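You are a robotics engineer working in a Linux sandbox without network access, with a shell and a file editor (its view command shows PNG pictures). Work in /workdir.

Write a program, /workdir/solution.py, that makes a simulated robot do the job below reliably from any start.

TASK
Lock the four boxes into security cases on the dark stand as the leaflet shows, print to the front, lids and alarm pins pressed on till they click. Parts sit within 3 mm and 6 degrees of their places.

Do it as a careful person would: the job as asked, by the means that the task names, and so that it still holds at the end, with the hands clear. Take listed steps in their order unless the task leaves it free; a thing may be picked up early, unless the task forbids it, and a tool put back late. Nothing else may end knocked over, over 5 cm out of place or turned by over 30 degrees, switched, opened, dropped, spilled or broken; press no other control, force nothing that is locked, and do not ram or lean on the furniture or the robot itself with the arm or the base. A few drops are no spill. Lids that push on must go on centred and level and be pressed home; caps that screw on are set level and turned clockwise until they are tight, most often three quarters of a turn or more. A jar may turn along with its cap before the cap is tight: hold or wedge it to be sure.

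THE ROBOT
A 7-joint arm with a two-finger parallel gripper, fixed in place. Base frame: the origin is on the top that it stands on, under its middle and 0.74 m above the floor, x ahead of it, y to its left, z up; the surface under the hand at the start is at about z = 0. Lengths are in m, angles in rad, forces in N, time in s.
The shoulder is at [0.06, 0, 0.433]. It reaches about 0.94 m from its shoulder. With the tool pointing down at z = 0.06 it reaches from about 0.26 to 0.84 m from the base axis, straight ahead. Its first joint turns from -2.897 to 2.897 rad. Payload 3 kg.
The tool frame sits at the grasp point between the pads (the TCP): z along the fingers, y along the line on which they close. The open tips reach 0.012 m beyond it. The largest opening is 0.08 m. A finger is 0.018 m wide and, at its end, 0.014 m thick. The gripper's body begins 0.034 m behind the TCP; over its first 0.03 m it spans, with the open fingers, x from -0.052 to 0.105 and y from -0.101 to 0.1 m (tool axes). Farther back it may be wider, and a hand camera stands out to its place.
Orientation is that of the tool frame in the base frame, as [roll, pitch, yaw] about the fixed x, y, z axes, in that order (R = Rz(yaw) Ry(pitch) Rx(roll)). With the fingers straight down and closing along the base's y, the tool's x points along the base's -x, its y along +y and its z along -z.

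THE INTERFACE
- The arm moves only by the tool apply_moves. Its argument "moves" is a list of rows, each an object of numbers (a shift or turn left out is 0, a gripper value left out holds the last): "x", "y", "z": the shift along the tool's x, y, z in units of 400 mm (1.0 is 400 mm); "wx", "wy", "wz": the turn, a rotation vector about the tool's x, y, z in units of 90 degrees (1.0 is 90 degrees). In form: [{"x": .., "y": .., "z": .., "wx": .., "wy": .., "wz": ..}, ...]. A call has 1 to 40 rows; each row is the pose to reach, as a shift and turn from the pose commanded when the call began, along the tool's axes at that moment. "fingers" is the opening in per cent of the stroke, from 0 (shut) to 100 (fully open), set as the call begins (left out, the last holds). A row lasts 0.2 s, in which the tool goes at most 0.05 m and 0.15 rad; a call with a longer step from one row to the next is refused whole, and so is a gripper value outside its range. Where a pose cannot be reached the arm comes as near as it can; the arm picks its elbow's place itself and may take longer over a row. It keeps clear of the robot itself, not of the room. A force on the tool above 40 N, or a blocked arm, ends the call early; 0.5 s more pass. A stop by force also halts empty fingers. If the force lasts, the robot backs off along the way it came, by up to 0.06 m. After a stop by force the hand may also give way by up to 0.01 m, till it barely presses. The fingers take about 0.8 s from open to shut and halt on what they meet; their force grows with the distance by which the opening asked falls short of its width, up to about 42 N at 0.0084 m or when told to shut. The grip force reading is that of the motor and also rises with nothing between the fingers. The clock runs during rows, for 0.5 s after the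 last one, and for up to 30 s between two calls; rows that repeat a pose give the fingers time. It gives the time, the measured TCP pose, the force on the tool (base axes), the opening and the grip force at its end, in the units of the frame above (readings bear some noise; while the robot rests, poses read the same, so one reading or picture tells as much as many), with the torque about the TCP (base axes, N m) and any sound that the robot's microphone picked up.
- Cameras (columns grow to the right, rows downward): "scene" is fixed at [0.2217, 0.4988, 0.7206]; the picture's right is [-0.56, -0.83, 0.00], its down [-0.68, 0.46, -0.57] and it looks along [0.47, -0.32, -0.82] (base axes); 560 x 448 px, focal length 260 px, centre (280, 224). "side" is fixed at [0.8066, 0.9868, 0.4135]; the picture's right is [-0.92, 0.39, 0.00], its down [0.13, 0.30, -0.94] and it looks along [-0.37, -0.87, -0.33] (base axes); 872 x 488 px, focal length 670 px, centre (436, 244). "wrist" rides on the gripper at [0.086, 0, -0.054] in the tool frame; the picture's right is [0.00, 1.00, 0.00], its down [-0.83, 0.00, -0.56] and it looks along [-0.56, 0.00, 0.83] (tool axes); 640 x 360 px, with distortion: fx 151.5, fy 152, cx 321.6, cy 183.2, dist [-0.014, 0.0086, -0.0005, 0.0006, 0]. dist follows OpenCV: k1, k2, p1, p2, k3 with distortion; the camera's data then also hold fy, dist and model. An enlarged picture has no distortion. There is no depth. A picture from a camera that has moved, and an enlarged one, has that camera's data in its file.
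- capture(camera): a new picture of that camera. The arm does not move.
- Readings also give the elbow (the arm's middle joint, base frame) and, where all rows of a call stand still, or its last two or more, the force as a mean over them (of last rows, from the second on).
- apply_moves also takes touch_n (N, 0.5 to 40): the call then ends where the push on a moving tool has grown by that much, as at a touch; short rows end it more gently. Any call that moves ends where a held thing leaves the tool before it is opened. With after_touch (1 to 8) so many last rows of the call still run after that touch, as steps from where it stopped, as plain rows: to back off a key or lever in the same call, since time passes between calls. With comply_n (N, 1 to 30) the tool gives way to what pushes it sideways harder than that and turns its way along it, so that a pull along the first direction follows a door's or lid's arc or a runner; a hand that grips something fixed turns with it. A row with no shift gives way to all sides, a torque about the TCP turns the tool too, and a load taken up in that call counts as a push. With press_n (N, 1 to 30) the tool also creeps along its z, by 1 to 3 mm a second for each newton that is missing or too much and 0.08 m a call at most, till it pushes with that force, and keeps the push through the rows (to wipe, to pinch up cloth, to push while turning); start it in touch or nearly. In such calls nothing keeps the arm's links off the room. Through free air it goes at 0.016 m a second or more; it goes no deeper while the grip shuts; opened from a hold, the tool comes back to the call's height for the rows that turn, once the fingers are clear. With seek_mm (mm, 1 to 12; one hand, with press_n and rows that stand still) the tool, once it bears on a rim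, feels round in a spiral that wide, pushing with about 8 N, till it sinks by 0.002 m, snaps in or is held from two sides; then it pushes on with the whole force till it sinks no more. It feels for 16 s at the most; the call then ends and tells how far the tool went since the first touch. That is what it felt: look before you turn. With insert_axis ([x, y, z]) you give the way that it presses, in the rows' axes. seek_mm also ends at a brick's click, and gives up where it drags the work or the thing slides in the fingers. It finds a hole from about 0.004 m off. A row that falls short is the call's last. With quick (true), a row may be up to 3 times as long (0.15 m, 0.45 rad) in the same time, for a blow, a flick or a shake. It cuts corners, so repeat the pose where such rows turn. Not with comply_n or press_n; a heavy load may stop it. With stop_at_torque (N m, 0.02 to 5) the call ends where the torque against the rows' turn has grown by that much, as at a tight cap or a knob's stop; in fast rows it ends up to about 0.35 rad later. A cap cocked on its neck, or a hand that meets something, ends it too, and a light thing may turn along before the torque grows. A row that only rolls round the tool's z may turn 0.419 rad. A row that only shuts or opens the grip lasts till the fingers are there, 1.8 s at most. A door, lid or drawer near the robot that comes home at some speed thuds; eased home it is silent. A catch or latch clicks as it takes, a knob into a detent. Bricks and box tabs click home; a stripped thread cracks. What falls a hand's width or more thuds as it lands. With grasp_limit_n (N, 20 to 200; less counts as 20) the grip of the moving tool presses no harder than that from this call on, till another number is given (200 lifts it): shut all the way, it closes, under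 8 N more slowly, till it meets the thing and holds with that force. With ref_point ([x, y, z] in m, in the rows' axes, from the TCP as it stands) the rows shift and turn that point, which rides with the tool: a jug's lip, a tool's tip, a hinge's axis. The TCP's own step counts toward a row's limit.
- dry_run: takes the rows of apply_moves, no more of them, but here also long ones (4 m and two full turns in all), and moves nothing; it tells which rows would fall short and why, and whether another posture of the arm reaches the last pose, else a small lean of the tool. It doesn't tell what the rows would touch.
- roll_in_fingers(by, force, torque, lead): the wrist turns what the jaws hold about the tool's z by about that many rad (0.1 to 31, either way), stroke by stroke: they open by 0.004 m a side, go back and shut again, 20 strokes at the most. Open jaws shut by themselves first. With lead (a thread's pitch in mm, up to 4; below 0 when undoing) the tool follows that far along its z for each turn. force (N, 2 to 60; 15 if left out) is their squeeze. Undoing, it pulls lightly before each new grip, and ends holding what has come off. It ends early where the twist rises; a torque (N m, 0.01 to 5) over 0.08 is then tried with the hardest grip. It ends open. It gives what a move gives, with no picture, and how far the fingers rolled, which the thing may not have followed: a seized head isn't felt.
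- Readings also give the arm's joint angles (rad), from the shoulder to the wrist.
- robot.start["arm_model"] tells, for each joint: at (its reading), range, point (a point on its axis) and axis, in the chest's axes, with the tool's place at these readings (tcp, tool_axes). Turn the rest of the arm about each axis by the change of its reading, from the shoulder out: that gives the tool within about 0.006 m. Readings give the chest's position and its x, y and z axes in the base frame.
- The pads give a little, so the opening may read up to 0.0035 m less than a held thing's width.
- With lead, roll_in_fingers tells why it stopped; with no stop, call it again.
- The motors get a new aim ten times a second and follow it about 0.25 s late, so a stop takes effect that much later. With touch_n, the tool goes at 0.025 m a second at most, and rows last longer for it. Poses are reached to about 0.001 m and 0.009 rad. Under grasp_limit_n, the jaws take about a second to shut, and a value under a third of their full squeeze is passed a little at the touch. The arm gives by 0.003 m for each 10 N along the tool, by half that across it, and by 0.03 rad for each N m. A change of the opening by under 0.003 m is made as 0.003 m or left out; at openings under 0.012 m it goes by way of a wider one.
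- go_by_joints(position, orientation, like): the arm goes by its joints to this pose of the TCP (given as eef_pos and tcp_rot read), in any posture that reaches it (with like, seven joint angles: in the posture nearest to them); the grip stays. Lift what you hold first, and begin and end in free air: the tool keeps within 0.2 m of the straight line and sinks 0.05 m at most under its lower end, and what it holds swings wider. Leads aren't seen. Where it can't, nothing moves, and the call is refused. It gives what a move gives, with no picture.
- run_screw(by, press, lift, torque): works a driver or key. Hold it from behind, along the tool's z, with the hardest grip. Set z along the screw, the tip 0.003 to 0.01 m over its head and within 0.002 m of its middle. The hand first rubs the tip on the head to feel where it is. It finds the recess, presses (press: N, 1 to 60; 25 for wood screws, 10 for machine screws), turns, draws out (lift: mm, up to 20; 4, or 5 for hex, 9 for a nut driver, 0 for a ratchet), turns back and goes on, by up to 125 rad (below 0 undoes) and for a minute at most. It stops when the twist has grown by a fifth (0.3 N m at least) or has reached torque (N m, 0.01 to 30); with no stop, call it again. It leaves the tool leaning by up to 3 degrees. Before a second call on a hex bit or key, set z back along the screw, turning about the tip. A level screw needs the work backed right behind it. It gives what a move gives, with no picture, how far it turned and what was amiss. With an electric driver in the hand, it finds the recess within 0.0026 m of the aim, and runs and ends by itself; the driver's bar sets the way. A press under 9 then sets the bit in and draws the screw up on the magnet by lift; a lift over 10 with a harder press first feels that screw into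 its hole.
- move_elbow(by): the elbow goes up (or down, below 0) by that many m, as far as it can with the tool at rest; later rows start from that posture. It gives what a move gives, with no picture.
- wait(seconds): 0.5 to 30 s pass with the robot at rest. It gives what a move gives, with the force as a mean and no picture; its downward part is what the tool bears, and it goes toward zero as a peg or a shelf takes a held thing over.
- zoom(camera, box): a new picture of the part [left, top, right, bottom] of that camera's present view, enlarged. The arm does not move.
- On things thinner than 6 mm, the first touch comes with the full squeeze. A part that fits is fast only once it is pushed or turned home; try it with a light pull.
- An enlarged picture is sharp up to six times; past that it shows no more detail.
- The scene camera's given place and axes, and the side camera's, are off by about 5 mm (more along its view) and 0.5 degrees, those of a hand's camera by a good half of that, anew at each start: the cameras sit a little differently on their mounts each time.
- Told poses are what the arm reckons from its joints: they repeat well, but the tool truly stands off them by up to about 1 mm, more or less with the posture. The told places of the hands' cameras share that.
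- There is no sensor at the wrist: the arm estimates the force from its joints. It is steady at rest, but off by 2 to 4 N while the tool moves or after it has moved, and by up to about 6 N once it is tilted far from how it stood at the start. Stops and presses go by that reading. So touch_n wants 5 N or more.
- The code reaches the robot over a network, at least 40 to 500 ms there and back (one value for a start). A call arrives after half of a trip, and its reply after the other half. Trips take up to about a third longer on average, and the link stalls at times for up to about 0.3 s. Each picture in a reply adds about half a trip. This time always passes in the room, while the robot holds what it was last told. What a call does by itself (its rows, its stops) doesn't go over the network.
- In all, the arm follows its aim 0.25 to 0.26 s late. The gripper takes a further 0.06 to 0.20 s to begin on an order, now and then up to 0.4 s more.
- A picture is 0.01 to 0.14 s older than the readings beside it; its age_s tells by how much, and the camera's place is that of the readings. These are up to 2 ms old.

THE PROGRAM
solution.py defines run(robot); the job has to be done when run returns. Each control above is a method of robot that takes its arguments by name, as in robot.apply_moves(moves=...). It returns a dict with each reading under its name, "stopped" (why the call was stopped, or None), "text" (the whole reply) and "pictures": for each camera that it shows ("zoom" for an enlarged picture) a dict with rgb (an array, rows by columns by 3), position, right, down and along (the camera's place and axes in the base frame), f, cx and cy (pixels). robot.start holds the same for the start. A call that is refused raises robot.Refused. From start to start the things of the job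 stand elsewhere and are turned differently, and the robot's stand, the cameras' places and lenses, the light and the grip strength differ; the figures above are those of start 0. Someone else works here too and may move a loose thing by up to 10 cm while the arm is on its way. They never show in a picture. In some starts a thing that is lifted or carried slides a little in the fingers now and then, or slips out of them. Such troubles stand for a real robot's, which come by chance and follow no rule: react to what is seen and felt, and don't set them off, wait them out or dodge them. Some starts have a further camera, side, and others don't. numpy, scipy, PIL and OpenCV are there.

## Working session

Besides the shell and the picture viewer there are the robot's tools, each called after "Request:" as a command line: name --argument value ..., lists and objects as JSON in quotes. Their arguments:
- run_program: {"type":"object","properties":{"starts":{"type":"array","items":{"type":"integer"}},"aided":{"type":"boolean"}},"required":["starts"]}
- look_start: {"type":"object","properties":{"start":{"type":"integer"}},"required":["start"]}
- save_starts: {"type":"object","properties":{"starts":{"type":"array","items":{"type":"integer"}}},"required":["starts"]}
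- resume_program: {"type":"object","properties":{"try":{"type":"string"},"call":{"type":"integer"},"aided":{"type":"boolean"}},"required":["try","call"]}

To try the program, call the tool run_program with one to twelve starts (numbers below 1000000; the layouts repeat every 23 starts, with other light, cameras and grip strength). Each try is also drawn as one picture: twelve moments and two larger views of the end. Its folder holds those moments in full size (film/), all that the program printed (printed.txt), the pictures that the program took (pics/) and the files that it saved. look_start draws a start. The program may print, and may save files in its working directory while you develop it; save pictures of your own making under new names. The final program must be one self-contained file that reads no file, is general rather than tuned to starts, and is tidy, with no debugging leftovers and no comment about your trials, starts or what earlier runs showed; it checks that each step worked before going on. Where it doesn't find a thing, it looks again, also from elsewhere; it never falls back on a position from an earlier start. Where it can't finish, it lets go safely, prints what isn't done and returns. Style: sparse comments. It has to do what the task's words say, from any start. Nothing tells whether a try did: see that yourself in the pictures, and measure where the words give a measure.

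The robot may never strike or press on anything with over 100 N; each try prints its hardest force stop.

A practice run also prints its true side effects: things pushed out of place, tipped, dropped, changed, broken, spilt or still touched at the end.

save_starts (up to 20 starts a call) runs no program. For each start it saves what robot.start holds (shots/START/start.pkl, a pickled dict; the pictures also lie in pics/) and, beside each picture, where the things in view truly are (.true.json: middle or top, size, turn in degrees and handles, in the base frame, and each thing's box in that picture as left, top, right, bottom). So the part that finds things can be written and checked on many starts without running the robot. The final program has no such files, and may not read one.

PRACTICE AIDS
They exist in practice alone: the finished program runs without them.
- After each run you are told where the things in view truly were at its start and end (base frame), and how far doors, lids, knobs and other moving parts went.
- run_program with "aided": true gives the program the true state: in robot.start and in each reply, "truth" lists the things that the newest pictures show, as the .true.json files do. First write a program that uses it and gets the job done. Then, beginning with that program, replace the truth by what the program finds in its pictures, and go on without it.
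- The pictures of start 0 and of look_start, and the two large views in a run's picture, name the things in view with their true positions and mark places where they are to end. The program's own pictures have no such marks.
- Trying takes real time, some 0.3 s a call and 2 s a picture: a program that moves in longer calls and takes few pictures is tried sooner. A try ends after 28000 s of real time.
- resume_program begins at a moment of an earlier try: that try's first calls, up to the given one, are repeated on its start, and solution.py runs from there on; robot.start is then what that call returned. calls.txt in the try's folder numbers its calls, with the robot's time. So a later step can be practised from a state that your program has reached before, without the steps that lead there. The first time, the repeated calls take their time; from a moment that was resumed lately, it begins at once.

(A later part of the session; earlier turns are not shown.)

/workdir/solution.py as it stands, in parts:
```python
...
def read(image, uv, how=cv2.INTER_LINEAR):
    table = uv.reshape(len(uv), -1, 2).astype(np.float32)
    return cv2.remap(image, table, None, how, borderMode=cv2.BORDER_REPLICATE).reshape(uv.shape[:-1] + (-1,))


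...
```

```bash
cd /workdir; grep -n "UPSET\|PRINT\|^pick\|search_round [a-z]\|HUNT\|regrasp\|push_home\|EXTRA stop" runs/035_start71/log.txt | cut -c1-150 | sed -n '20,200p'
```

```text
399:UPSET stand [-66.1 -74.2  -0.    0.    0.  282. ]
400:pick wide box cost 0.54 tcp [ 0.  0. 59.] x [ 0.97 -0.    0.24]
412:PRINT the stand is not where it was
423:  #208 EXTRA stopped in row 2: the force on the tool changed by as much as was asked; the commanded pose now lies on the row's line, as far along 
470:search_round tall box [ 360. -256.    0.]
483:  HUNT [82, 83, 84] tall box 0.56 at [ 311. -267.   51.] up [ 1.   -0.   -0.05] ceil 0.045 cpu 11
486:  HUNT [82, 83, 84, 85, 86] tall box 0.56 at [ 314. -268.   49.] up [ 1.   -0.06  0.07] ceil 0.043 cpu 9
488:  HUNT [82, 83, 84, 85, 86, 87] tall box 0.53 at [ 312. -270.   49.] up [-1.    0.04  0.  ] ceil 0.040 cpu 14
490:  HUNT [82, 83, 84, 85, 86, 87, 88] tall box 0.52 at [ 315. -269.   49.] up [-1.   -0.03 -0.  ] ceil 0.043 cpu 17
491:  HUNT [82, 83, 84] tall box 0.56 at [ 311. -267.   51.] up [ 1.   -0.   -0.05] ceil 0.116 cpu 23
494:  HUNT [82, 83, 84, 89, 90] tall box 0.46 at [ 311. -268.   52.] up [ 1.   -0.08 -0.05] ceil 0.043 cpu 12
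495:  (search_round cpu 109.3)
497:search_round tall box [ 421. -307.    0.]
513:  HUNT [91, 92, 93] tall box 0.64 at [ 316. -271.   49.] up [ 1.    0.08 -0.02] ceil 0.045 cpu 14
516:  HUNT [91, 92, 93, 94, 95] tall box 0.53 at [ 314. -270.   50.] up [1.   0.08 0.01] ceil 0.041 cpu 10
517:  HUNT [91, 92, 93] tall box 0.64 at [ 316. -271.   49.] up [ 1.    0.08 -0.02] ceil 0.117 cpu 22
520:  HUNT [91, 92, 93, 96, 97] tall box 0.51 at [ 315. -271.   49.] up [-1.   -0.04  0.01] ceil 0.041 cpu 10
521:  (search_round cpu 72.1)
523:search_round tall box [ 172. -324.    0.]
536:  HUNT [98, 99, 100] tall box 0.59 at [ 291. -277.   41.] up [-0.04  0.93  0.35] ceil 0.045 cpu 13
539:  HUNT [98, 99, 100, 101, 102] tall box 0.55 at [ 323. -270.   61.] up [-0.91 -0.06  0.41] ceil 0.025 cpu 10
541:  HUNT [98, 99, 100, 101, 102, 103] tall box 0.55 at [ 319. -273.   58.] up [ 0.19  0.98 -0.08] ceil 0.039 cpu 14
542:  (search_round cpu 52.2)
545:search_round tall case [ 360. -256.    0.]
559:  HUNT [104, 105, 106] tall case 0.47 at [ 417. -313.   35.] up [ 0.99  0.11 -0.12] ceil 0.045 cpu 45
562:  HUNT [104, 105, 106, 107, 108] tall case 0.44 at [ 414. -310.   36.] up [ 0.98  0.03 -0.2 ] ceil 0.017 cpu 32
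563:  HUNT [104, 105, 106] tall case 0.42 at [ 409. -314.   33.] up [ 0.99  0.03 -0.12] ceil 0.118 cpu 81
566:  HUNT [104, 105, 106, 109, 110] tall case 0.41 at [ 416. -314.   33.] up [ 0.98  0.01 -0.2 ] ceil 0.017 cpu 33
567:  (search_round cpu 206.8)
569:search_round tall case [ 421. -307.    0.]
585:  HUNT [111, 112, 113] tall case 0.42 at [ 366. -332.   39.] up [ 0.97  0.24 -0.06] ceil 0.045 cpu 39
588:  HUNT [111, 112, 113, 114, 115] tall case 0.41 at [ 377. -324.   36.] up [ 1.   -0.09  0.03] ceil 0.022 cpu 31
589:  HUNT [111, 112, 113] tall case 0.42 at [ 366. -332.   39.] up [ 0.97  0.24 -0.06] ceil 0.117 cpu 76
592:  HUNT [111, 112, 113, 116, 117] tall case 0.39 at [ 372. -321.   35.] up [ 1.    0.01 -0.01] ceil 0.022 cpu 31
593:  (search_round cpu 193.2)
595:search_round tall case [ 172. -324.    0.]
609:  HUNT [118, 119, 120] tall case 0.41 at [ 350. -495.   95.] up [ 0.99 -0.02  0.15] ceil 0.045 cpu 37
612:  HUNT [118, 119, 120, 121, 122] tall case 0.44 at [ 380. -484.   72.] up [ 0.97 -0.04  0.23] ceil 0.077 cpu 33
613:  HUNT [118, 119, 120] tall case 0.44 at [ 351. -494.   96.] up [ 0.98 -0.02  0.18] ceil 0.085 cpu 58
616:  HUNT [118, 119, 120, 123, 124] tall case 0.40 at [ 375. -482.   69.] up [0.98 0.03 0.21] ceil 0.077 cpu 30
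617:  (search_round cpu 182.2)
619:search_round tall case [405. -58.   0.]
626:  HUNT [125, 126, 127] tall case 0.28 at [ 230. -180.   84.] up [-0.   -0.01 -1.  ] ceil 0.045 cpu 40
627:  HUNT [125, 126, 127] tall case 0.42 at [ 218. -193.   74.] up [-0.23 -0.29 -0.93] ceil 0.117 cpu 75
630:  HUNT [125, 126, 127, 128, 129] tall case 0.41 at [ 201. -181.   16.] up [ 0.01 -1.    0.  ] ceil 0.028 cpu 29
631:  (search_round cpu 155.2)
633:search_round tall case [ 438. -557.    0.]
643:  HUNT [130, 131, 132] tall case 0.48 at [ 342. -499.   54.] up [-0.99  0.02 -0.13] ceil 0.045 cpu 39
646:  HUNT [130, 131, 132, 133, 134] tall case 0.43 at [ 342. -499.   47.] up [-1.    0.06 -0.04] ceil 0.015 cpu 31
647:  (search_round cpu 82.8)
649:search_round tall case [ 671. -291.    0.]
662:  HUNT [135, 136, 137] tall case 0.47 at [ 483. -307.   28.] up [-0.17  0.98  0.04] ceil 0.045 cpu 36
665:  HUNT [135, 136, 137, 138, 139] tall case 0.39 at [ 474. -311.   24.] up [ 0.32 -0.95  0.01] ceil 0.017 cpu 32
666:  HUNT [135, 136, 137] tall case 0.42 at [ 494. -340.   40.] up [ 0.96  0.16 -0.23] ceil 0.116 cpu 74
669:  HUNT [135, 136, 137, 140, 141] tall case 0.37 at [ 476. -310.   26.] up [-0.16  0.99  0.04] ceil 0.016 cpu 33
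670:  (search_round cpu 189.1)
672:search_round tall case [ 188. -573.    0.]
682:  HUNT [142, 143, 144] tall case 0.48 at [ 369. -487.   78.] up [-0.97  0.14  0.2 ] ceil 0.045 cpu 35
685:  HUNT [142, 143, 144, 145, 146] tall case 0.42 at [ 381. -487.   72.] up [ 0.99 -0.06  0.15] ceil 0.052 cpu 33
686:  (search_round cpu 78.2)
688:search_round tall case [654. -41.   0.]
698:  HUNT [147, 148, 149] tall case 0.35 at [ 754. -176.   33.] up [-0.22 -0.98  0.02] ceil 0.045 cpu 32
699:  HUNT [147, 148, 149] tall case 0.35 at [ 754. -176.   33.] up [-0.22 -0.98  0.02] ceil 0.084 cpu 51
700:  (search_round cpu 88.6)
702:search_round tall case [ 687. -540.    0.]
712:  HUNT [150, 151, 152] tall case 0.39 at [ 501. -483.   62.] up [ 0.98  0.   -0.21] ceil 0.045 cpu 38
713:  (search_round cpu 41.4)
715:regrasp tall box direct None
716:pick tall box cost 3.06 tcp [ 0. 21. 62.] x [ 0.    0.59 -0.81] ASIDE up [0. 0. 1.] at [542.  -9.   0.]
736:regrasp tall case direct inf
737:  (regrasp cpu 68.0)
738:pick tall case cost 2.51 tcp [28. -0. 37.] x [-0.59  0.    0.81] ASIDE up [0. 0. 1.] at [ -86. -371.    0.]
743:PRINT the tall case is not where it was
784:regrasp tall case direct inf
785:  (regrasp cpu 61.4)
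786:pick tall case cost 3.46 tcp [28.  0. 37.] x [-0.59  0.    0.81] ASIDE up [0. 0. 1.] at [ -83. -410.    0.]
789:PRINT the tall case is not where it was
830:search_round tall case [ 376. -320.    0.]
843:  HUNT [182, 183, 184] tall case 0.50 at [ 386. -314.   34.] up [ 0.97  0.15 -0.19] ceil 0.045 cpu 36
846:  HUNT [182, 183, 184, 185, 186] tall case 0.53 at [ 385. -313.   28.] up [ 0.98  0.03 -0.19] ceil 0.015 cpu 31
847:  HUNT [182, 183, 184] tall case 0.50 at [ 386. -314.   34.] up [ 0.97  0.15 -0.19] ceil 0.116 cpu 75
850:  HUNT [182, 183, 184, 187, 188] tall case 0.51 at [ 386. -315.   30.] up [ 0.98  0.1  -0.16] ceil 0.015 cpu 32
851:  (search_round cpu 189.7)
853:search_round tall case [ 421. -307.    0.]
869:  HUNT [189, 190, 191] tall case 0.42 at [ 384. -476.   66.] up [-0.96 -0.11  0.25] ceil 0.045 cpu 39
872:  HUNT [189, 190, 191, 192, 193] tall case 0.39 at [ 386. -479.   67.] up [0.97 0.01 0.23] ceil 0.042 cpu 33
873:  HUNT [189, 190, 191] tall case 0.42 at [ 384. -476.   66.] up [-0.96 -0.11  0.25] ceil 0.118 cpu 76
876:  HUNT [189, 190, 191, 194, 195] tall case 0.34 at [ 385. -482.   64.] up [ 0.98 -0.01  0.21] ceil 0.042 cpu 35
877:  (search_round cpu 198.5)
879:search_round tall case [ 172. -324.    0.]
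892:  HUNT [196, 197, 198] tall case 0.44 at [ 199. -236.   40.] up [0.04 1.   0.  ] ceil 0.045 cpu 38
895:  HUNT [196, 197, 198, 199, 200] tall case 0.39 at [ 200. -237.   46.] up [-0.02  1.    0.02] ceil 0.034 cpu 35
896:  HUNT [196, 197, 198] tall case 0.37 at [ 196. -497.   89.] up [-0.88 -0.47  0.  ] ceil 0.086 cpu 61
897:  (search_round cpu 145.5)
899:search_round tall case [ 438. -557.    0.]
909:  HUNT [201, 202, 203] tall case 0.02 at [ 391. -362.   51.] up [-0.01 -0.04  1.  ] ceil 0.045 cpu 34
910:  (search_round cpu 44.4)
912:search_round tall case [405. -58.   0.]
919:  HUNT [204, 205, 206] tall case 0.43 at [216. 109.  25.] up [ 0.42  0.91 -0.  ] ceil 0.045 cpu 34
922:  HUNT [204, 205, 206, 207, 208] tall case 0.35 at [147.  69.  23.] up [ 0.03 -1.   -0.06] ceil 0.015 cpu 25
923:  HUNT [204, 205, 206] tall case 0.43 at [216. 109.  25.] up [ 0.42  0.91 -0.  ] ceil 0.117 cpu 69
926:  HUNT [204, 205, 206, 209, 210] tall case 0.35 at [147.  69.  22.] up [ 0.01 -1.   -0.06] ceil 0.015 cpu 26
927:  (search_round cpu 169.2)
929:search_round tall case [ 671. -291.    0.]
942:  HUNT [211, 212, 213] tall case 0.56 at [ 490. -294.   49.] up [ 0.97 -0.21 -0.15] ceil 0.045 cpu 35
945:  HUNT [211, 212, 213, 214, 215] tall case 0.48 at [ 451. -304.   36.] up [ 0.99 -0.05 -0.16] ceil 0.028 cpu 30
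946:  HUNT [211, 212, 213] tall case 0.56 at [ 490. -294.   49.] up [ 0.97 -0.21 -0.15] ceil 0.117 cpu 71
949:  HUNT [211, 212, 213, 216, 217] tall case 0.50 at [ 448. -310.   25.] up [ 1.   -0.01 -0.02] ceil 0.028 cpu 28
950:  (search_round cpu 178.2)
952:search_round tall case [ 188. -573.    0.]
962:  HUNT [218, 219, 220] tall case 0.47 at [ 372. -486.   73.] up [0.98 0.02 0.18] ceil 0.045 cpu 41
965:  HUNT [218, 219, 220, 221, 222] tall case 0.40 at [ 387. -484.   74.] up [ 0.98 -0.01  0.21] ceil 0.054 cpu 35
966:  (search_round cpu 86.3)
968:search_round tall case [ 687. -540.    0.]
978:  HUNT [223, 224, 225] tall case 0.34 at [ 530. -517.   96.] up [-0.02 -0.6   0.8 ] ceil 0.045 cpu 38
979:  (search_round cpu 42.7)
981:search_round tall case [654. -41.   0.]
991:  HUNT [226, 227, 228] tall case 0.40 at [ 770. -171.   40.] up [ 0.97  0.23 -0.01] ceil 0.045 cpu 38
994:  HUNT [226, 227, 228, 229, 230] tall case 0.33 at [ 758. -186.   23.] up [-0.01 -1.   -0.01] ceil 0.026 cpu 28
995:  HUNT [226, 227, 228] tall case 0.35 at [ 766. -173.   40.] up [0.92 0.39 0.02] ceil 0.097 cpu 57
996:  (search_round cpu 132.5)
998:regrasp tall case direct 5.611014630277636
999:  (regrasp cpu 69.4)
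1000:pick tall case cost 2.59 tcp [24.  0. 93.] x [ 0.71  0.   -0.71] ASIDE up [0. 0. 1.] at [ -39. -468.    0.]
1010:PRINT the fingers missed the tall case
1014:search_round tall case [ 381. -314.    0.]
1028:  HUNT [232, 233, 234] tall case 0.43 at [ 374. -322.   36.] up [ 0.98 -0.19 -0.11] ceil 0.045 cpu 42
1031:  HUNT [232, 233, 234, 235, 236] tall case 0.41 at [ 385. -322.   36.] up [ 0.98 -0.17 -0.04] ceil 0.018 cpu 37
1032:  HUNT [232, 233, 234] tall case 0.43 at [ 374. -322.   36.] up [ 0.98 -0.19 -0.11] ceil 0.118 cpu 77
1035:  HUNT [232, 233, 234, 237, 238] tall case 0.40 at [ 381. -323.   40.] up [ 0.99 -0.17  0.  ] ceil 0.018 cpu 34
1036:  (search_round cpu 208.3)
1038:search_round tall case [ 421. -307.    0.]
1054:  HUNT [239, 240, 241] tall case 0.43 at [ 374. -333.   39.] up [ 0.97  0.24 -0.01] ceil 0.045 cpu 38
1057:  HUNT [239, 240, 241, 242, 243] tall case 0.35 at [ 367. -330.   41.] up [ 0.97  0.23 -0.03] ceil 0.025 cpu 34
1058:  HUNT [239, 240, 241] tall case 0.43 at [ 374. -333.   39.] up [ 0.97  0.24 -0.01] ceil 0.118 cpu 79
1061:  HUNT [239, 240, 241, 244, 245] tall case 0.39 at [ 366. -323.   35.] up [ 1.  0. -0.] ceil 0.025 cpu 32
1062:  (search_round cpu 199.5)
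1064:search_round tall case [ 172. -324.    0.]
1077:  HUNT [246, 247, 248] tall case 0.47 at [ 236. -477.   66.] up [-0.36  0.93  0.03] ceil 0.045 cpu 43
1080:  HUNT [246, 247, 248, 249, 250] tall case 0.21 at [ 217. -494.   68.] up [-0.92 -0.4  -0.  ] ceil 0.051 cpu 34
1081:  HUNT [246, 247, 248] tall case 0.47 at [ 236. -477.   66.] up [-0.36  0.93  0.03] ceil 0.085 cpu 60
1084:  HUNT [246, 247, 248, 251, 252] tall case 0.20 at [ 217. -494.   68.] up [-0.91 -0.4  -0.01] ceil 0.051 cpu 35
1085:  (search_round cpu 188.0)
1087:search_round tall case [ 438. -557.    0.]
1098:  HUNT [253, 254, 255] tall case 0.57 at [ 274. -535.   80.] up [ 0.02  0.54 -0.84] ceil 0.045 cpu 37
1103:  HUNT [253, 254, 255, 256, 257] tall case 0.48 at [ 268. -534.   81.] up [-0.    0.56 -0.83] ceil 0.041 cpu 31
1104:  (search_round cpu 82.6)
1106:search_round tall case [405. -58.   0.]
1113:  HUNT [258, 259, 260] tall case 0.53 at [ 246. -161.  102.] up [0.16 0.18 0.97] ceil 0.045 cpu 38
1116:  HUNT [258, 259, 260, 261, 262] tall case 0.50 at [ 201. -182.   21.] up [ 0.   -1.   -0.02] ceil 0.060 cpu 31
1117:  HUNT [258, 259, 260] tall case 0.53 at [ 246. -161.  102.] up [0.16 0.18 0.97] ceil 0.118 cpu 71
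1120:  HUNT [258, 259, 260, 263, 264] tall case 0.51 at [ 201. -182.   21.] up [ 0.01 -1.   -0.01] ceil 0.060 cpu 29
1121:  (search_round cpu 182.8)
1123:search_round tall case [ 671. -291.    0.]
1136:  HUNT [265, 266, 267] tall case 0.33 at [ 494. -466.   44.] up [0.91 0.36 0.22] ceil 0.045 cpu 37
1137:  HUNT [265, 266, 267] tall case 0.33 at [ 491. -477.   41.] up [0.91 0.37 0.21] ceil 0.118 cpu 74
1138:  (search_round cpu 117.1)
1140:search_round tall case [ 188. -573.    0.]
1150:  HUNT [268, 269, 270] tall case 0.40 at [ 321. -452.   52.] up [ 0.2  -0.95 -0.22] ceil 0.045 cpu 39
1153:  HUNT [268, 269, 270, 271, 272] tall case 0.26 at [ 345. -488.   53.] up [-0.53 -0.79 -0.3 ] ceil 0.032 cpu 32
1154:  (search_round cpu 81.6)
1156:search_round tall case [ 687. -540.    0.]
1166:  HUNT [273, 274, 275] tall case 0.34 at [ 530. -517.   96.] up [-0.02 -0.6   0.8 ] ceil 0.045 cpu 37
1167:  (search_round cpu 41.7)
1169:search_round tall case [654. -41.   0.]
1179:  HUNT [276, 277, 278] tall case 0.01 at [ 785. -226.   62.] up [-0.13  0.32 -0.94] ceil 0.045 cpu 35
1180:  HUNT [276, 277, 278] tall case 0.37 at [ 750. -186.   51.] up [0.02 1.   0.05] ceil 0.097 cpu 63
1181:  (search_round cpu 104.3)
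1221:regrasp tall case direct inf
1222:  (regrasp cpu 31.7)
1223:pick tall case cost 1.24 tcp [ -2. -22.  49.] x [-0.01 -0.06 -1.  ] ASIDE up [ 0. -1.  0.] at [-117. -535.   20.]
1227:PRINT the tall case is not where it was
1263:regrasp tall case direct inf
1264:  (regrasp cpu 33.2)
1265:pick tall case cost 1.70 tcp [ -2. -22.  63.] x [-0.01 -0.1   0.99] ASIDE up [ 0. -1.  0.] at [-115. -372.   20.]
1268:PRINT the tall case is not where it was
1304:regrasp tall case direct inf
1305:  (regrasp cpu 28.4)
1306:pick tall case cost 1.82 tcp [ -3. -26.  35.] x [-0.07 -0.5  -0.86] ASIDE up [ 0. -1.  0.] at [-126. -395.   20.]
1310:PRINT the tall case is not where it was
1349:pick wide box cost 1.02 tcp [-0.  0. 60.] x [ 0.   -0.88  0.47]
```

```bash
cd /workdir && ls && wc -l src/*.py && cat dev/build.sh
```

```text
bak
dev
pics
runs
shots
solution.py
src
start0
tmp
  134 src/p1_geometry.py
  171 src/p2_things.py
  135 src/p3_arm.py
   90 src/p4_grips.py
  177 src/p5_sight.py
  178 src/p6_hunt.py
  182 src/p7_motion.py
  350 src/p8_scene.py
  461 src/p9_job.py
 1878 total
#!/bin/bash
# build.sh final | dev [extra files]
cd /workdir
if [ "$1" = final ]; then cat src/p*.py > solution.py; else shift; cat src/p*.py dev/harness.py "$@" > solution.py; fi
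python3 -c "import ast;ast.parse(open('solution.py').read())" && wc -l solution.py
```

```bash
cd /workdir && dev/build.sh final && python3 -c "import ast;ast.parse(open('solution.py').read())" && grep -n "upset\|harness\|truth" solution.py; cat src/p1_geometry.py src/p2_things.py src/p3_arm.py
```

```text
1878 solution.py
"""Locks the four boxes into security cases: cases, boxes, lids, pins, in the leaflet's order.

Things are found by fitting their edges in the pictures. In each thing's own frame x points to
the right as seen from the front, y to the back and z up. Lengths are in m.
"""
import contextlib
import itertools

import cv2
import numpy as np
from scipy.spatial.transform import Rotation

X, Y, Z = np.eye(3)


class Trouble(Exception):
    """A step that did not work."""


class NoWay(Trouble):
    """A place that the arm cannot get to."""


class Moved(Trouble):
    """A thing that is not where it was."""


# ---------------------------------------------------------------- geometry

def frame(shift=(0, 0, 0), turn=(0, 0, 0)):
    shift, turn = np.broadcast_arrays(np.asarray(shift, float), np.asarray(turn, float))
    T = np.zeros(shift.shape[:-1] + (4, 4))
    T[..., :3, :3] = Rotation.from_rotvec(turn.reshape(-1, 3).copy()).as_matrix().reshape(T[..., :3, :3].shape)
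    T[..., :3, 3], T[..., 3, 3] = shift, 1
    return T


def axes(x, y, z, origin):
    T = np.zeros(np.shape(x)[:-1] + (4, 4))
    T[..., :3, :] = np.stack(np.broadcast_arrays(x, y, z, origin), -1)
    T[..., 3, 3] = 1
    return T


def inv(T):
    return np.linalg.inv(T)


def place(T, points):
    return points @ np.swapaxes(T[..., :3, :3], -1, -2) + (T[:3, 3] if T.ndim == 2 else T[..., None, :3, 3])


def raised(T, height):
    return frame(np.multiply.outer(height, Z)) @ T


def turn_of(T):
    return Rotation.from_matrix(T[:3, :3]).as_rotvec()


def yaw_of(T):
    return np.arctan2(T[1, 0] - T[0, 1], T[0, 0] + T[1, 1])


def apart(A, B):
    """Distance and angle between two poses."""
    return np.linalg.norm(A[:3, 3] - B[:3, 3]), np.linalg.norm(turn_of(inv(A) @ B))


def dot(a, b):
    return (a * b).sum(-1)


def unit(v):
    return v / np.maximum(np.linalg.norm(v, axis=-1, keepdims=True), 1e-12)


class Blocks:
    """Oriented boxes, each a centre frame and half sizes."""

    def __init__(self, T, half):
        self.T, self.half = T, half

    @staticmethod
    def of(*bounds):
        b = np.reshape(bounds, (-1, 3, 2)).astype(float)
        return Blocks(frame(b.mean(2)), (b[..., 1] - b[..., 0]) / 2)

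    @staticmethod
    def join(many):
        many = [Blocks.of(), *many]
        return Blocks(np.concatenate([b.T for b in many]), np.concatenate([b.half for b in many]))

    def at(self, T):
        return Blocks(T[..., None, :, :] @ self.T, self.half)

    def corners(self):
        return place(self.T, self.half[:, None] * np.array(list(itertools.product((-1, 1), repeat=3)))).reshape(-1, 3)

    def near(self, points, reach):
        keep = self.distances(points.reshape(-1, 3)).min(0) < reach
        return Blocks(self.T[keep], self.half[keep])

    def distances(self, points):
        """Signed distance of each point (..., 3) from each box."""
        local = np.einsum('...ni,...nij->...nj', points[..., None, :] - self.T[..., :3, 3], self.T[..., :3, :3])
        out = np.abs(local) - self.half
        return np.linalg.norm(np.maximum(out, 0), axis=-1) + np.minimum(out.max(-1), 0)

    def gap(self, other):
        """Least gap between these boxes (in any number of poses) and the others, by separating axes."""
        M = inv(self.T)[..., None, :, :] @ other.T
        R, t = M[..., :3, :3], M[..., :3, 3, None]
        Q, a, b = np.abs(R), self.half[..., None, :, None], other.half[:, None, :]
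        p, q = [1, 2, 0], [2, 0, 1]
        own = (np.abs(t) - a)[..., 0] - (Q * b).sum(-1)
        theirs = np.abs((R * t).sum(-2)) - (Q * a).sum(-2) - other.half
        crossed = (np.abs(t[..., q, :] * R[..., p, :] - t[..., p, :] * R[..., q, :])
                   - a[..., p, :] * Q[..., q, :] - a[..., q, :] * Q[..., p, :]
                   - b[..., p] * Q[..., q] - b[..., q] * Q[..., p])
        crossed = np.where(Q < .99, crossed / np.sqrt(np.maximum(1 - Q ** 2, .01)), -1)
        gaps = np.maximum(np.maximum(own, theirs).max(-1), crossed.max((-1, -2)))
        return gaps.min((-1, -2), initial=1)

    def hide(self, eye, points, slack=.0003):
        """Which points lie behind a box as seen from the eye."""
        back = inv(self.T)
        start = place(back, eye[None])
        way = place(back, points) - start
        way[np.abs(way) < 1e-9] = 1e-9
        half = self.half[:, None] - slack
        t0, t1 = (-half - start) / way, (half - start) / way
        enter, leave = np.minimum(t0, t1).max(-1), np.maximum(t0, t1).min(-1)
        return ((enter < leave) & (enter < 1) & (leave > 0)).any(0)


# ---------------------------------------------------------------- the things

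WALL, FLOOR, TAB, TAB_HALF, HOLE_OUT, CAP, PLUG = .003, .004, .022, .01, .011, .014, .007
STAND_TOP, POCKET_FLOOR, PLAY = .026, .008, .00075
HEAD, HEAD_RADIUS, SHANK, SHANK_RADIUS = .0155, .0094, .0315, .0022
HALVES = {'tall': (.025, .02, .102), 'wide': (.041, .017, .07)}
ROWS, COLUMNS = {'wide': -.04, 'tall': .04}, (-.07, .055)


def ring(x0, x1, y0, y1, z):
    corners = [(x0, y0, z), (x1, y0, z), (x1, y1, z), (x0, y1, z)]
    return list(zip(corners, corners[1:] + corners[:1]))


def uprights(x0, x1, y0, y1, z0, z1):
    return [((x, y, z0), (x, y, z1)) for x in (x0, x1) for y in (y0, y1)]


def cuboid(*b):
    return ring(*b[:5]) + ring(*b[:4], b[5]) + uprights(*b)


def circle(x, z, radius, n=16):
    a = np.linspace(0, 2 * np.pi, n + 1)
    points = np.c_[x + radius * np.cos(a) / np.cos(np.pi / n), radius * np.sin(a) / np.cos(np.pi / n), z + 0 * a]
    return list(zip(points, points[1:]))


class Kind:
    """A shape: edges that show, solids that hide, and a hull to keep clear of.

    Parts also have zones to grip (bounds, closing axes, depths of the fingertips), rests (directions that
    may point up when they are set down, best first), and some have rounds (cylinders whose outlines show),
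    a hue (degrees, least saturation), or pale patches of print.
    """

    def __init__(self, name, edges, solids, hull=None, zones=(), rests=(), rounds=(), hue=None, patches=None):
        self.name, self.zones, self.rests, self.rounds, self.hue, self.patches = name, zones, rests, rounds, hue, patches
        self.edges = np.reshape(edges, (-1, 2, 3)).astype(float)
        self.tops = self.edges[self.edges[..., 2].min(1) > self.edges[..., 2].max(initial=0) - (.0035 if rounds else .002)]
        self.solids = solids if isinstance(solids, Blocks) else Blocks.of(*solids)
        self.hull = Blocks.of(*hull) if hull else self.solids

    @staticmethod
    def group(members):
        """One shape made of (kind, pose) pairs."""
        whole = Kind(members[0][0].name, np.concatenate([place(T, kind.edges) for kind, T in members]),
                     Blocks.join([kind.solids.at(T) for kind, T in members]))
        whole.tops = np.concatenate([place(T, kind.tops) for kind, T in members])
        return whole


def case_kind(size):
    a, b, h = HALVES[size]
    block, body = (a, a + TAB, -TAB_HALF, TAB_HALF, h - TAB, h - .0002), (-a, a, -b, b, 0, h)
    bar, u, v = .0033, a + .0003, b + .0003
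    rim = [(-u, u, -v, bar - v), (-u, u, v - bar, v), (-u, bar - u, -v, v), (u - bar, u, -v, v)]
    posts = [(x, x + bar, y, y + bar, 0, h - WALL) for x in (-u, u - bar) for y in (-v, v - bar)]
    edges = cuboid(*block) + circle(a + HOLE_OUT, h, .0046) + [e for p in posts for e in uprights(*p)]
    for z in (h, h - WALL):
        edges += ring(-u, u, -v, v, z) + ring(bar - u, u - bar, bar - v, v - bar, z)
    dips = (.016, .012, .0095)
    zones = [(body, (0, 1, 2), dips), ((-a,) + block[1:], (0,), dips)]
    return Kind(size + ' case', edges, [block] + posts + [r + (h - WALL, h) for r in rim], [body, block], zones, (Z, X, Y, -Y))


def box_kind(size):
    a, b, h = np.array(HALVES[size]) - (.0045, .0045, .013)
    u, v = a - .0003, b - (.0005 if size == 'wide' else .0002)
    body, seen = (-a, a, -b, b, 0, h), (-u, u, -v, v, .0003, h - .0003)
    hue, *lines = {'tall': ((268, .15), (.012, .06, .0665), (.0165, .0495, .0565), (.01, .0165, .0215)),
                   'wide': ((212, .3), (.0295, .0395, .047), (.0185, .0275, .0355), (.017, .0085, .016))}[size]
    patches = Blocks.of(*[(-w, w, -b - .002, .002 - b, z0, z1) for w, z0, z1 in lines], (-.016, .016, b - .002, b + .002, .007, .025))
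    return Kind(size + ' box', cuboid(*seen), [seen], [body], [(body, (0, 1, 2), (.012, .0095))], (Z, X, -X, Y, -Y), hue=hue, patches=patches)


def lid_kind(size):
    a, b, _ = HALVES[size]
    cap, tab = (-a, a, -b, b, 0, CAP), (a, a + TAB, -TAB_HALF, TAB_HALF, 0, CAP)
    seen = (.0005 - a, a - .0005, .0005 - b, b - .0005, .0004, CAP - .0004)
    plug = (WALL - a, a - WALL, WALL - b, b - WALL, -PLUG, 0)
    edges = cuboid(*seen) + cuboid(*tab) + cuboid(*plug) + circle(a + HOLE_OUT, CAP, .0048) + circle(a + HOLE_OUT, 0, .003)
    zones = [(cap, (1,), (.012,)), (tab, (1,), (.012,)), ((-a,) + tab[1:], (0,), (.012,)), (plug[:5] + (CAP,), (2,), (.012,))]
    return Kind(size + ' lid', edges, [seen, tab, plug], [cap, tab, plug], zones, (Z, X))


def drum(radius, z0, z1):
    a, b = radius * np.cos(np.pi / 16), radius * np.sin(np.pi / 16) + .0003
    return [Blocks.of((-a, a, -b, b, z0, z1)).at(frame(turn=k * np.pi / 8 * Z)) for k in range(8)]


def pin_kind():
    r, s, shoulder, flat = HEAD_RADIUS, SHANK_RADIUS, HEAD - .0032, .0061
    head, shank = (-r, r, -r, r, 0, HEAD), (-s, s, -s, s, -SHANK, 0)
    edges = circle(0, HEAD, flat) + circle(0, shoulder, r, 32) + circle(0, 0, r, 32)
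    zones = [(head, (1,), (.013, .016)), (head, (2,), (.0062,)), (shank[:5] + (-.002,), (1,), (.008, .004))]
    return Kind('pin', edges, Blocks.join(drum(r, 0, shoulder) + drum(flat, 0, HEAD)), [head, shank], zones, (Z, X),
                [(r, 0, shoulder), (s, .002 - SHANK, 0)], hue=(0, .3))


def pocketed(slab, pockets):
    """The solids of a slab with rows of pockets (x0, x1, y0, y1, floor) in it."""
    x0, x1, y0, y1, _, top = slab
    solids, done = [(*slab[:5], pockets[0][4])], y0
    for row in sorted({p[2:4] for p in pockets}):
        cuts = [x0, *sorted(x for p in pockets if p[2:4] == row for x in p[:2]), x1]
        solids += [(x0, x1, done, row[0], 0, top)] + [(*cuts[k:k + 2], row[0] - .001, row[1] + .001, 0, top) for k in range(0, len(cuts), 2)]
        done = row[1]
    return solids + [(x0, x1, done, y1, 0, top)]


def stand_kind():
    slab = (-.13, .13, -.075, .075, 0, STAND_TOP)
    edges, pockets = cuboid(*slab)[4:], []
    for (size, y), x in itertools.product(ROWS.items(), COLUMNS):
        a, b = np.add(HALVES[size][:2], PLAY + .002)
        pockets.append((x - a, x + a, y - b, y + b, POCKET_FLOOR))
        edges += ring(*pockets[-1][:4], STAND_TOP) + ring(x - a + .002, x + a - .002, y - b + .002, y + b - .002, STAND_TOP - .003)
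    return Kind('stand', edges, pocketed(slab, pockets), [slab])


def tray_kind(name, slabs, parts):
    pockets = []
    for part, (x, y, _) in parts[:4]:
        a, b = part.hull.half[0, :2] + (-.0015 if part in LIDS.values() else .0025)
        pockets.append((x - a, x + a, y - b, y + b, .004))
    edges = [e for s in slabs for e in ring(*s[:4], s[5])] + [e for p in pockets for e in ring(*p[:4], slabs[0][5])]
    tray = Kind(name, edges, pocketed(slabs[0], pockets) + slabs[1:], slabs)
    tray.tops, tray.parts = tray.edges[:4 * len(slabs)], parts
    return tray


def leaflet_kind():
    lean = frame(turn=1.075 * X)
    board = Blocks.of((-.21, .21, 0, .3, -.004, 0)).at(lean)
    leaflet = Kind('leaflet', place(lean, np.array(ring(-.21, .21, 0, .3, 0))), board)
    leaflet.tops = leaflet.edges
    return leaflet


CASES, BOXES, LIDS = ({size: make(size) for size in HALVES} for make in (case_kind, box_kind, lid_kind))
PIN, STAND, LEAFLET = pin_kind(), stand_kind(), leaflet_kind()
TRAYS = [
    tray_kind('box tray', [(-.106, .106, -.082, .068, 0, .016), (-.106, .106, -.128, -.082, 0, .037)],
              [(BOXES[s], (x, y, .004)) for s, y in ROWS.items() for x in (-.05, .05)]
              + [(PIN, (x, -.105, .037)) for x in (-.075, -.025, .025, .075)]),
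    tray_kind('case tray', [(-.119, .119, -.07, .07, 0, .016)],
              [(CASES[s], (x, y, .004)) for s, y in ROWS.items() for x in (-.0735, .0515)]),
    tray_kind('lid tray', [(-.12, .12, -.065, .065, 0, .012)],
              [(LIDS[s], (x, y, .012)) for s, y in ROWS.items() for x in (-.0735, .0515)]),
]


class Thing:
    """Something on the table, with its pose and the thing that it sits in."""

    def __init__(self, kind, T, seat=None):
        self.kind, self.T, self.seat = kind, T, seat
        self.fitted = self.lost = self.stray = False
        self.troubles, self.bad_grips = 0, []

    def within(self, other):
        return self is other or (self.seat is not None and self.seat.within(other))

    def middle(self):
        return place(self.T, self.kind.hull.T[0, :3, 3])

    def root(self):
        return self if self.seat is None else self.seat.root()


# ---------------------------------------------------------------- the arm's shape

SHOULDER = np.array([.06, 0, .433])
UPPER, KNEE, FORE, WRIST, REACH = .316, .0825, .384, .088, .207
LIMITS = np.array([[-2.862, 2.862], [-1.727, 1.727], [-2.862, 2.862], [.55, 3.036],
                   [-2.862, 2.862], [-.575, 3.124], [-3.647, 2.076]])
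BATCH = 200
TIP, PAD_BACK, PAD_HALF, STROKE = .012, -.0045, .009, .08
CAMERA = frame((.092, 0, -.064), -.597 * Y)
STALK = frame((.056, 0, -.081), -.42 * Y)
HAND = Blocks.join([
    Blocks.of((-.019, .019, -.103, .103, -.06, -.034), (-.023, .023, -.103, .106, -.125, -.06),
              (-.032, .032, -.045, .045, -.11, -.075), (-.053, -.03, -.017, .017, -.081, -.043),
              (-.04, .04, -.09, .045, -.14, -.108)),
    Blocks.of((-.013, .013, -.013, .013, -.013, .013)).at(CAMERA),
    Blocks.of((-.035, .035, -.005, .005, -.005, .005)).at(STALK)])
HAND_FRONT = Blocks(HAND.T[:2], HAND.half[:2])
TABLE = Blocks.of((-2, 2, -2, 2, -.1, 0))
MOUNT = Blocks.of((-.11, .11, -.11, .11, 0, .07), (-.2, .14, -.125, .22, .07, .1), (-.09, .125, -.095, .095, .1, .115),
                  (-.19, -.11, .13, .21, .1, 1.2))
# The arm keeps a little farther from its own plate and trunk than their true size.
PLATE = Blocks(MOUNT.T, MOUNT.half + .005)
CEILING = Blocks.of((-2, 2, -2, 2, .86, 1))
WALLS = Blocks.of((-2, 2, 0, .5, 0, 1), (-2, 2, -.15, .5, .66, 1))
TRUNK = np.array([[.06, 0, z, r] for z, r in ((.12, .084), (.16, .081), (.2, .076), (.24, .072), (.28, .07),
                                              (.32, .07), (.36, .066), (.4, .06))] + [[0, 0, .13, .1]])


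def fingers(width):
    """The two fingers at the given openings, in the tool frame."""
    part = Blocks.of((-PAD_HALF, PAD_HALF, 0, .0145, PAD_BACK, TIP), (-.0105, .0105, .008, .021, -.018, PAD_BACK),
                     (-.0105, .0105, .012, .027, -.034, -.018))
    side = frame(np.multiply.outer(width, Y / 2))[..., None, :, :] @ part.T
    return Blocks(np.concatenate([side, frame(turn=np.pi * Z) @ side], -3), np.tile(part.half, (2, 1)))


def forward(q):
    """Tool pose, balls round the outer links and balls round the shoulder, for joint angles (..., 7)."""
    c, s = np.cos(q)[..., None], np.sin(q)[..., None]
    c, s = np.moveaxis(c, -2, 0), np.moveaxis(s, -2, 0)
    a2 = c[0] * Y - s[0] * X
    a3 = s[1] * (c[0] * X + s[0] * Y) + c[1] * Z
    a4 = c[2] * a2 + s[2] * np.cross(a3, a2)
    ahead = np.cross(a4, a3)
    a5 = c[3] * a3 + s[3] * ahead
    a6 = c[4] * a4 + s[4] * np.cross(a5, a4)
    across = np.cross(a6, a5)
    z, out = c[5] * a5 + s[5] * across, s[5] * a5 - c[5] * across
    x = -c[6] * out - s[6] * np.cross(z, out)
    elbow = SHOULDER + UPPER * a3 + KNEE * ahead
    wrist = elbow + FORE * a5 - KNEE * np.cross(a4, a5)
    flange = wrist + WRIST * out

    def balls(*items):
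        return np.stack([np.concatenate([p, np.full(p.shape[:-1] + (1,), r)], -1) for p, r in items], -2)

    outer = balls((wrist, .05), (wrist + .075 * a6, .05), (wrist - .08 * a5 + .085 * a6, .044),
                  (wrist - .15 * a5 + .07 * a6, .035), (wrist - .23 * a5, .058), (wrist + .045 * out, .05),
                  (flange - .045 * z, .045), (flange, .046), (flange + .055 * z, .046),
                  (elbow + .05 * a4, .06), (elbow - .05 * a4, .06), (SHOULDER + .19 * a3, .06))
    inner = balls((SHOULDER + .065 * a2, .06), (SHOULDER - .065 * a2, .06), (SHOULDER - .04 * a2 - .06 * Z, .06),
                  (SHOULDER + .04 * a2 + .06 * a3, .06))
    return axes(x, np.cross(z, x), z, flange + REACH * z), outer, inner


def postures(T, step=.16):
    """Joint angles (..., n, 7) along all self-motions that give the tool poses T; NaN where there are none."""
    last, bend, flip = (g.ravel() for g in np.meshgrid(np.arange(LIMITS[6, 0] + .1, LIMITS[6, 1], step), (1, -1), (1, -1)))
    x, y, z, tcp = (T[..., None, :3, k] for k in range(4))
    out = np.sin(last)[:, None] * y - np.cos(last)[:, None] * x
    span = tcp - REACH * z - WRIST * out - SHOULDER
    k0, k1 = UPPER * FORE - KNEE ** 2, KNEE * (UPPER + FORE)
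    with np.errstate(invalid='ignore'):
        q4 = np.arctan2(k1, k0) + np.arccos((dot(span, span) - UPPER ** 2 - FORE ** 2 - 2 * KNEE ** 2) / 2 / np.hypot(k0, k1))
        c4, s4 = np.cos(q4)[..., None], np.sin(q4)[..., None]
        along, aside = FORE + UPPER * c4 + KNEE * s4, KNEE * c4 - UPPER * s4 - KNEE
        q6 = np.arctan2(dot(span, out), dot(span, z)) + bend * np.arccos(along[..., 0] / np.hypot(dot(span, out), dot(span, z)))
        q6 = (q6 + 2) % (2 * np.pi) - 2
        a5 = np.cos(q6)[..., None] * z + np.sin(q6)[..., None] * out
        side = (span - along * a5) / aside
        a3, a4, a6 = c4 * a5 - s4 * side, np.cross(a5, side), np.cross(out, z)
        q1, q2 = np.arctan2(flip * a3[..., 1], flip * a3[..., 0]), flip * np.arccos(a3[..., 2])
    a2 = np.cos(q1)[..., None] * Y - np.sin(q1)[..., None] * X
    q3 = np.arctan2(dot(np.cross(a2, a4), a3), dot(a2, a4))
    q5 = np.arctan2(dot(np.cross(a4, a6), a5), dot(a4, a6))
    return np.stack([q1, q2, q3, q4, q5, q6, last + 0 * q1], -1)


def track(T, q):
    """The posture for the tool pose T that the arm comes to from q with the least motion, or None."""
    for _ in range(25):
        poses = forward(q + 1e-5 * np.eye(8, 7, -1))[0]
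        errors = np.c_[(T - poses)[:, :3, 3], .3 * Rotation.from_matrix((T @ inv(poses))[:, :3, :3]).as_rotvec()]
        if np.linalg.norm(errors[0]) < 1e-4:
            return q
        J = (errors[0] - errors[1:]).T / 1e-5
        give = J * (np.minimum(q - LIMITS[:, 0], LIMITS[:, 1] - q) / .1).clip(.02, 1)
        q = (q + give.T @ np.linalg.solve(J @ give.T + 1e-4 * np.eye(6), errors[0])).clip(*LIMITS.T)
    return None


def arm_gaps(q, room):
    """Gap between the arm's links and the room, and between hand or forearm and the robot's own trunk."""
    T, outer, inner = forward(q)
    to_room = (room.distances(outer[..., :3]) - outer[..., 3:]).min((-1, -2), initial=1)
    trunk = np.concatenate([np.broadcast_to(TRUNK, q.shape[:-1] + TRUNK.shape), inner], -2)
    fore = outer[..., :9, None, :]
    links = np.linalg.norm(fore[..., :3] - trunk[..., None, :, :3], axis=-1) - fore[..., 3] - trunk[..., None, :, 3]
    hand = Blocks.join([HAND, fingers(.03)]).distances(place(inv(T), trunk[..., :3])) - trunk[..., 3:]
    return to_room, np.minimum(links.min((-1, -2)), hand.min((-1, -2)))


def squeeze(gap, least, ample):
    """Cost of a tight gap: 0 when ample, 1 at the least that is allowed, infinite below."""
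    return np.where(gap >= least, (np.maximum(ample - gap, 0) / (ample - least)) ** 2, np.inf)


def best_posture(T, room):
    """For runs of tool poses (n, m, 4, 4): the cost and the joint angles of the easiest posture along each."""
    if len(T) > BATCH:
        return tuple(map(np.concatenate, zip(*[best_posture(T[k:k + BATCH], room) for k in range(0, len(T), BATCH)])))
    q = postures(T)
    slack = np.nan_to_num(np.minimum(q - LIMITS[:, 0], LIMITS[:, 1] - q), nan=-1)
    cost = 1.5 * squeeze(slack, .03, np.array([.4, .3, .4, .2, .5, .35, .4])).sum(-1)
    cost += np.nan_to_num(q ** 2) @ [.01, 0, .1, 0, .1, 0, 0]
    cost = cost.max(1) + .15 * (swing := np.nan_to_num(np.ptp(q, axis=1)).max(-1)) ** 2 + 2 * swing ** 4
    rank = np.argsort(cost, 1)[:, :14]
    cost, q = np.take_along_axis(cost, rank, 1), np.take_along_axis(np.swapaxes(q, 1, 2), rank[..., None, None], 1)
    fine = np.isfinite(cost)
    to_room, to_self = arm_gaps(q[fine], room)
    cost[fine] += (squeeze(to_room, .01, .04) + squeeze(to_self, .012, .04)).max(1)
    pick, rows = cost.argmin(1), np.arange(len(cost))
    return cost[rows, pick], q[rows, pick]
```

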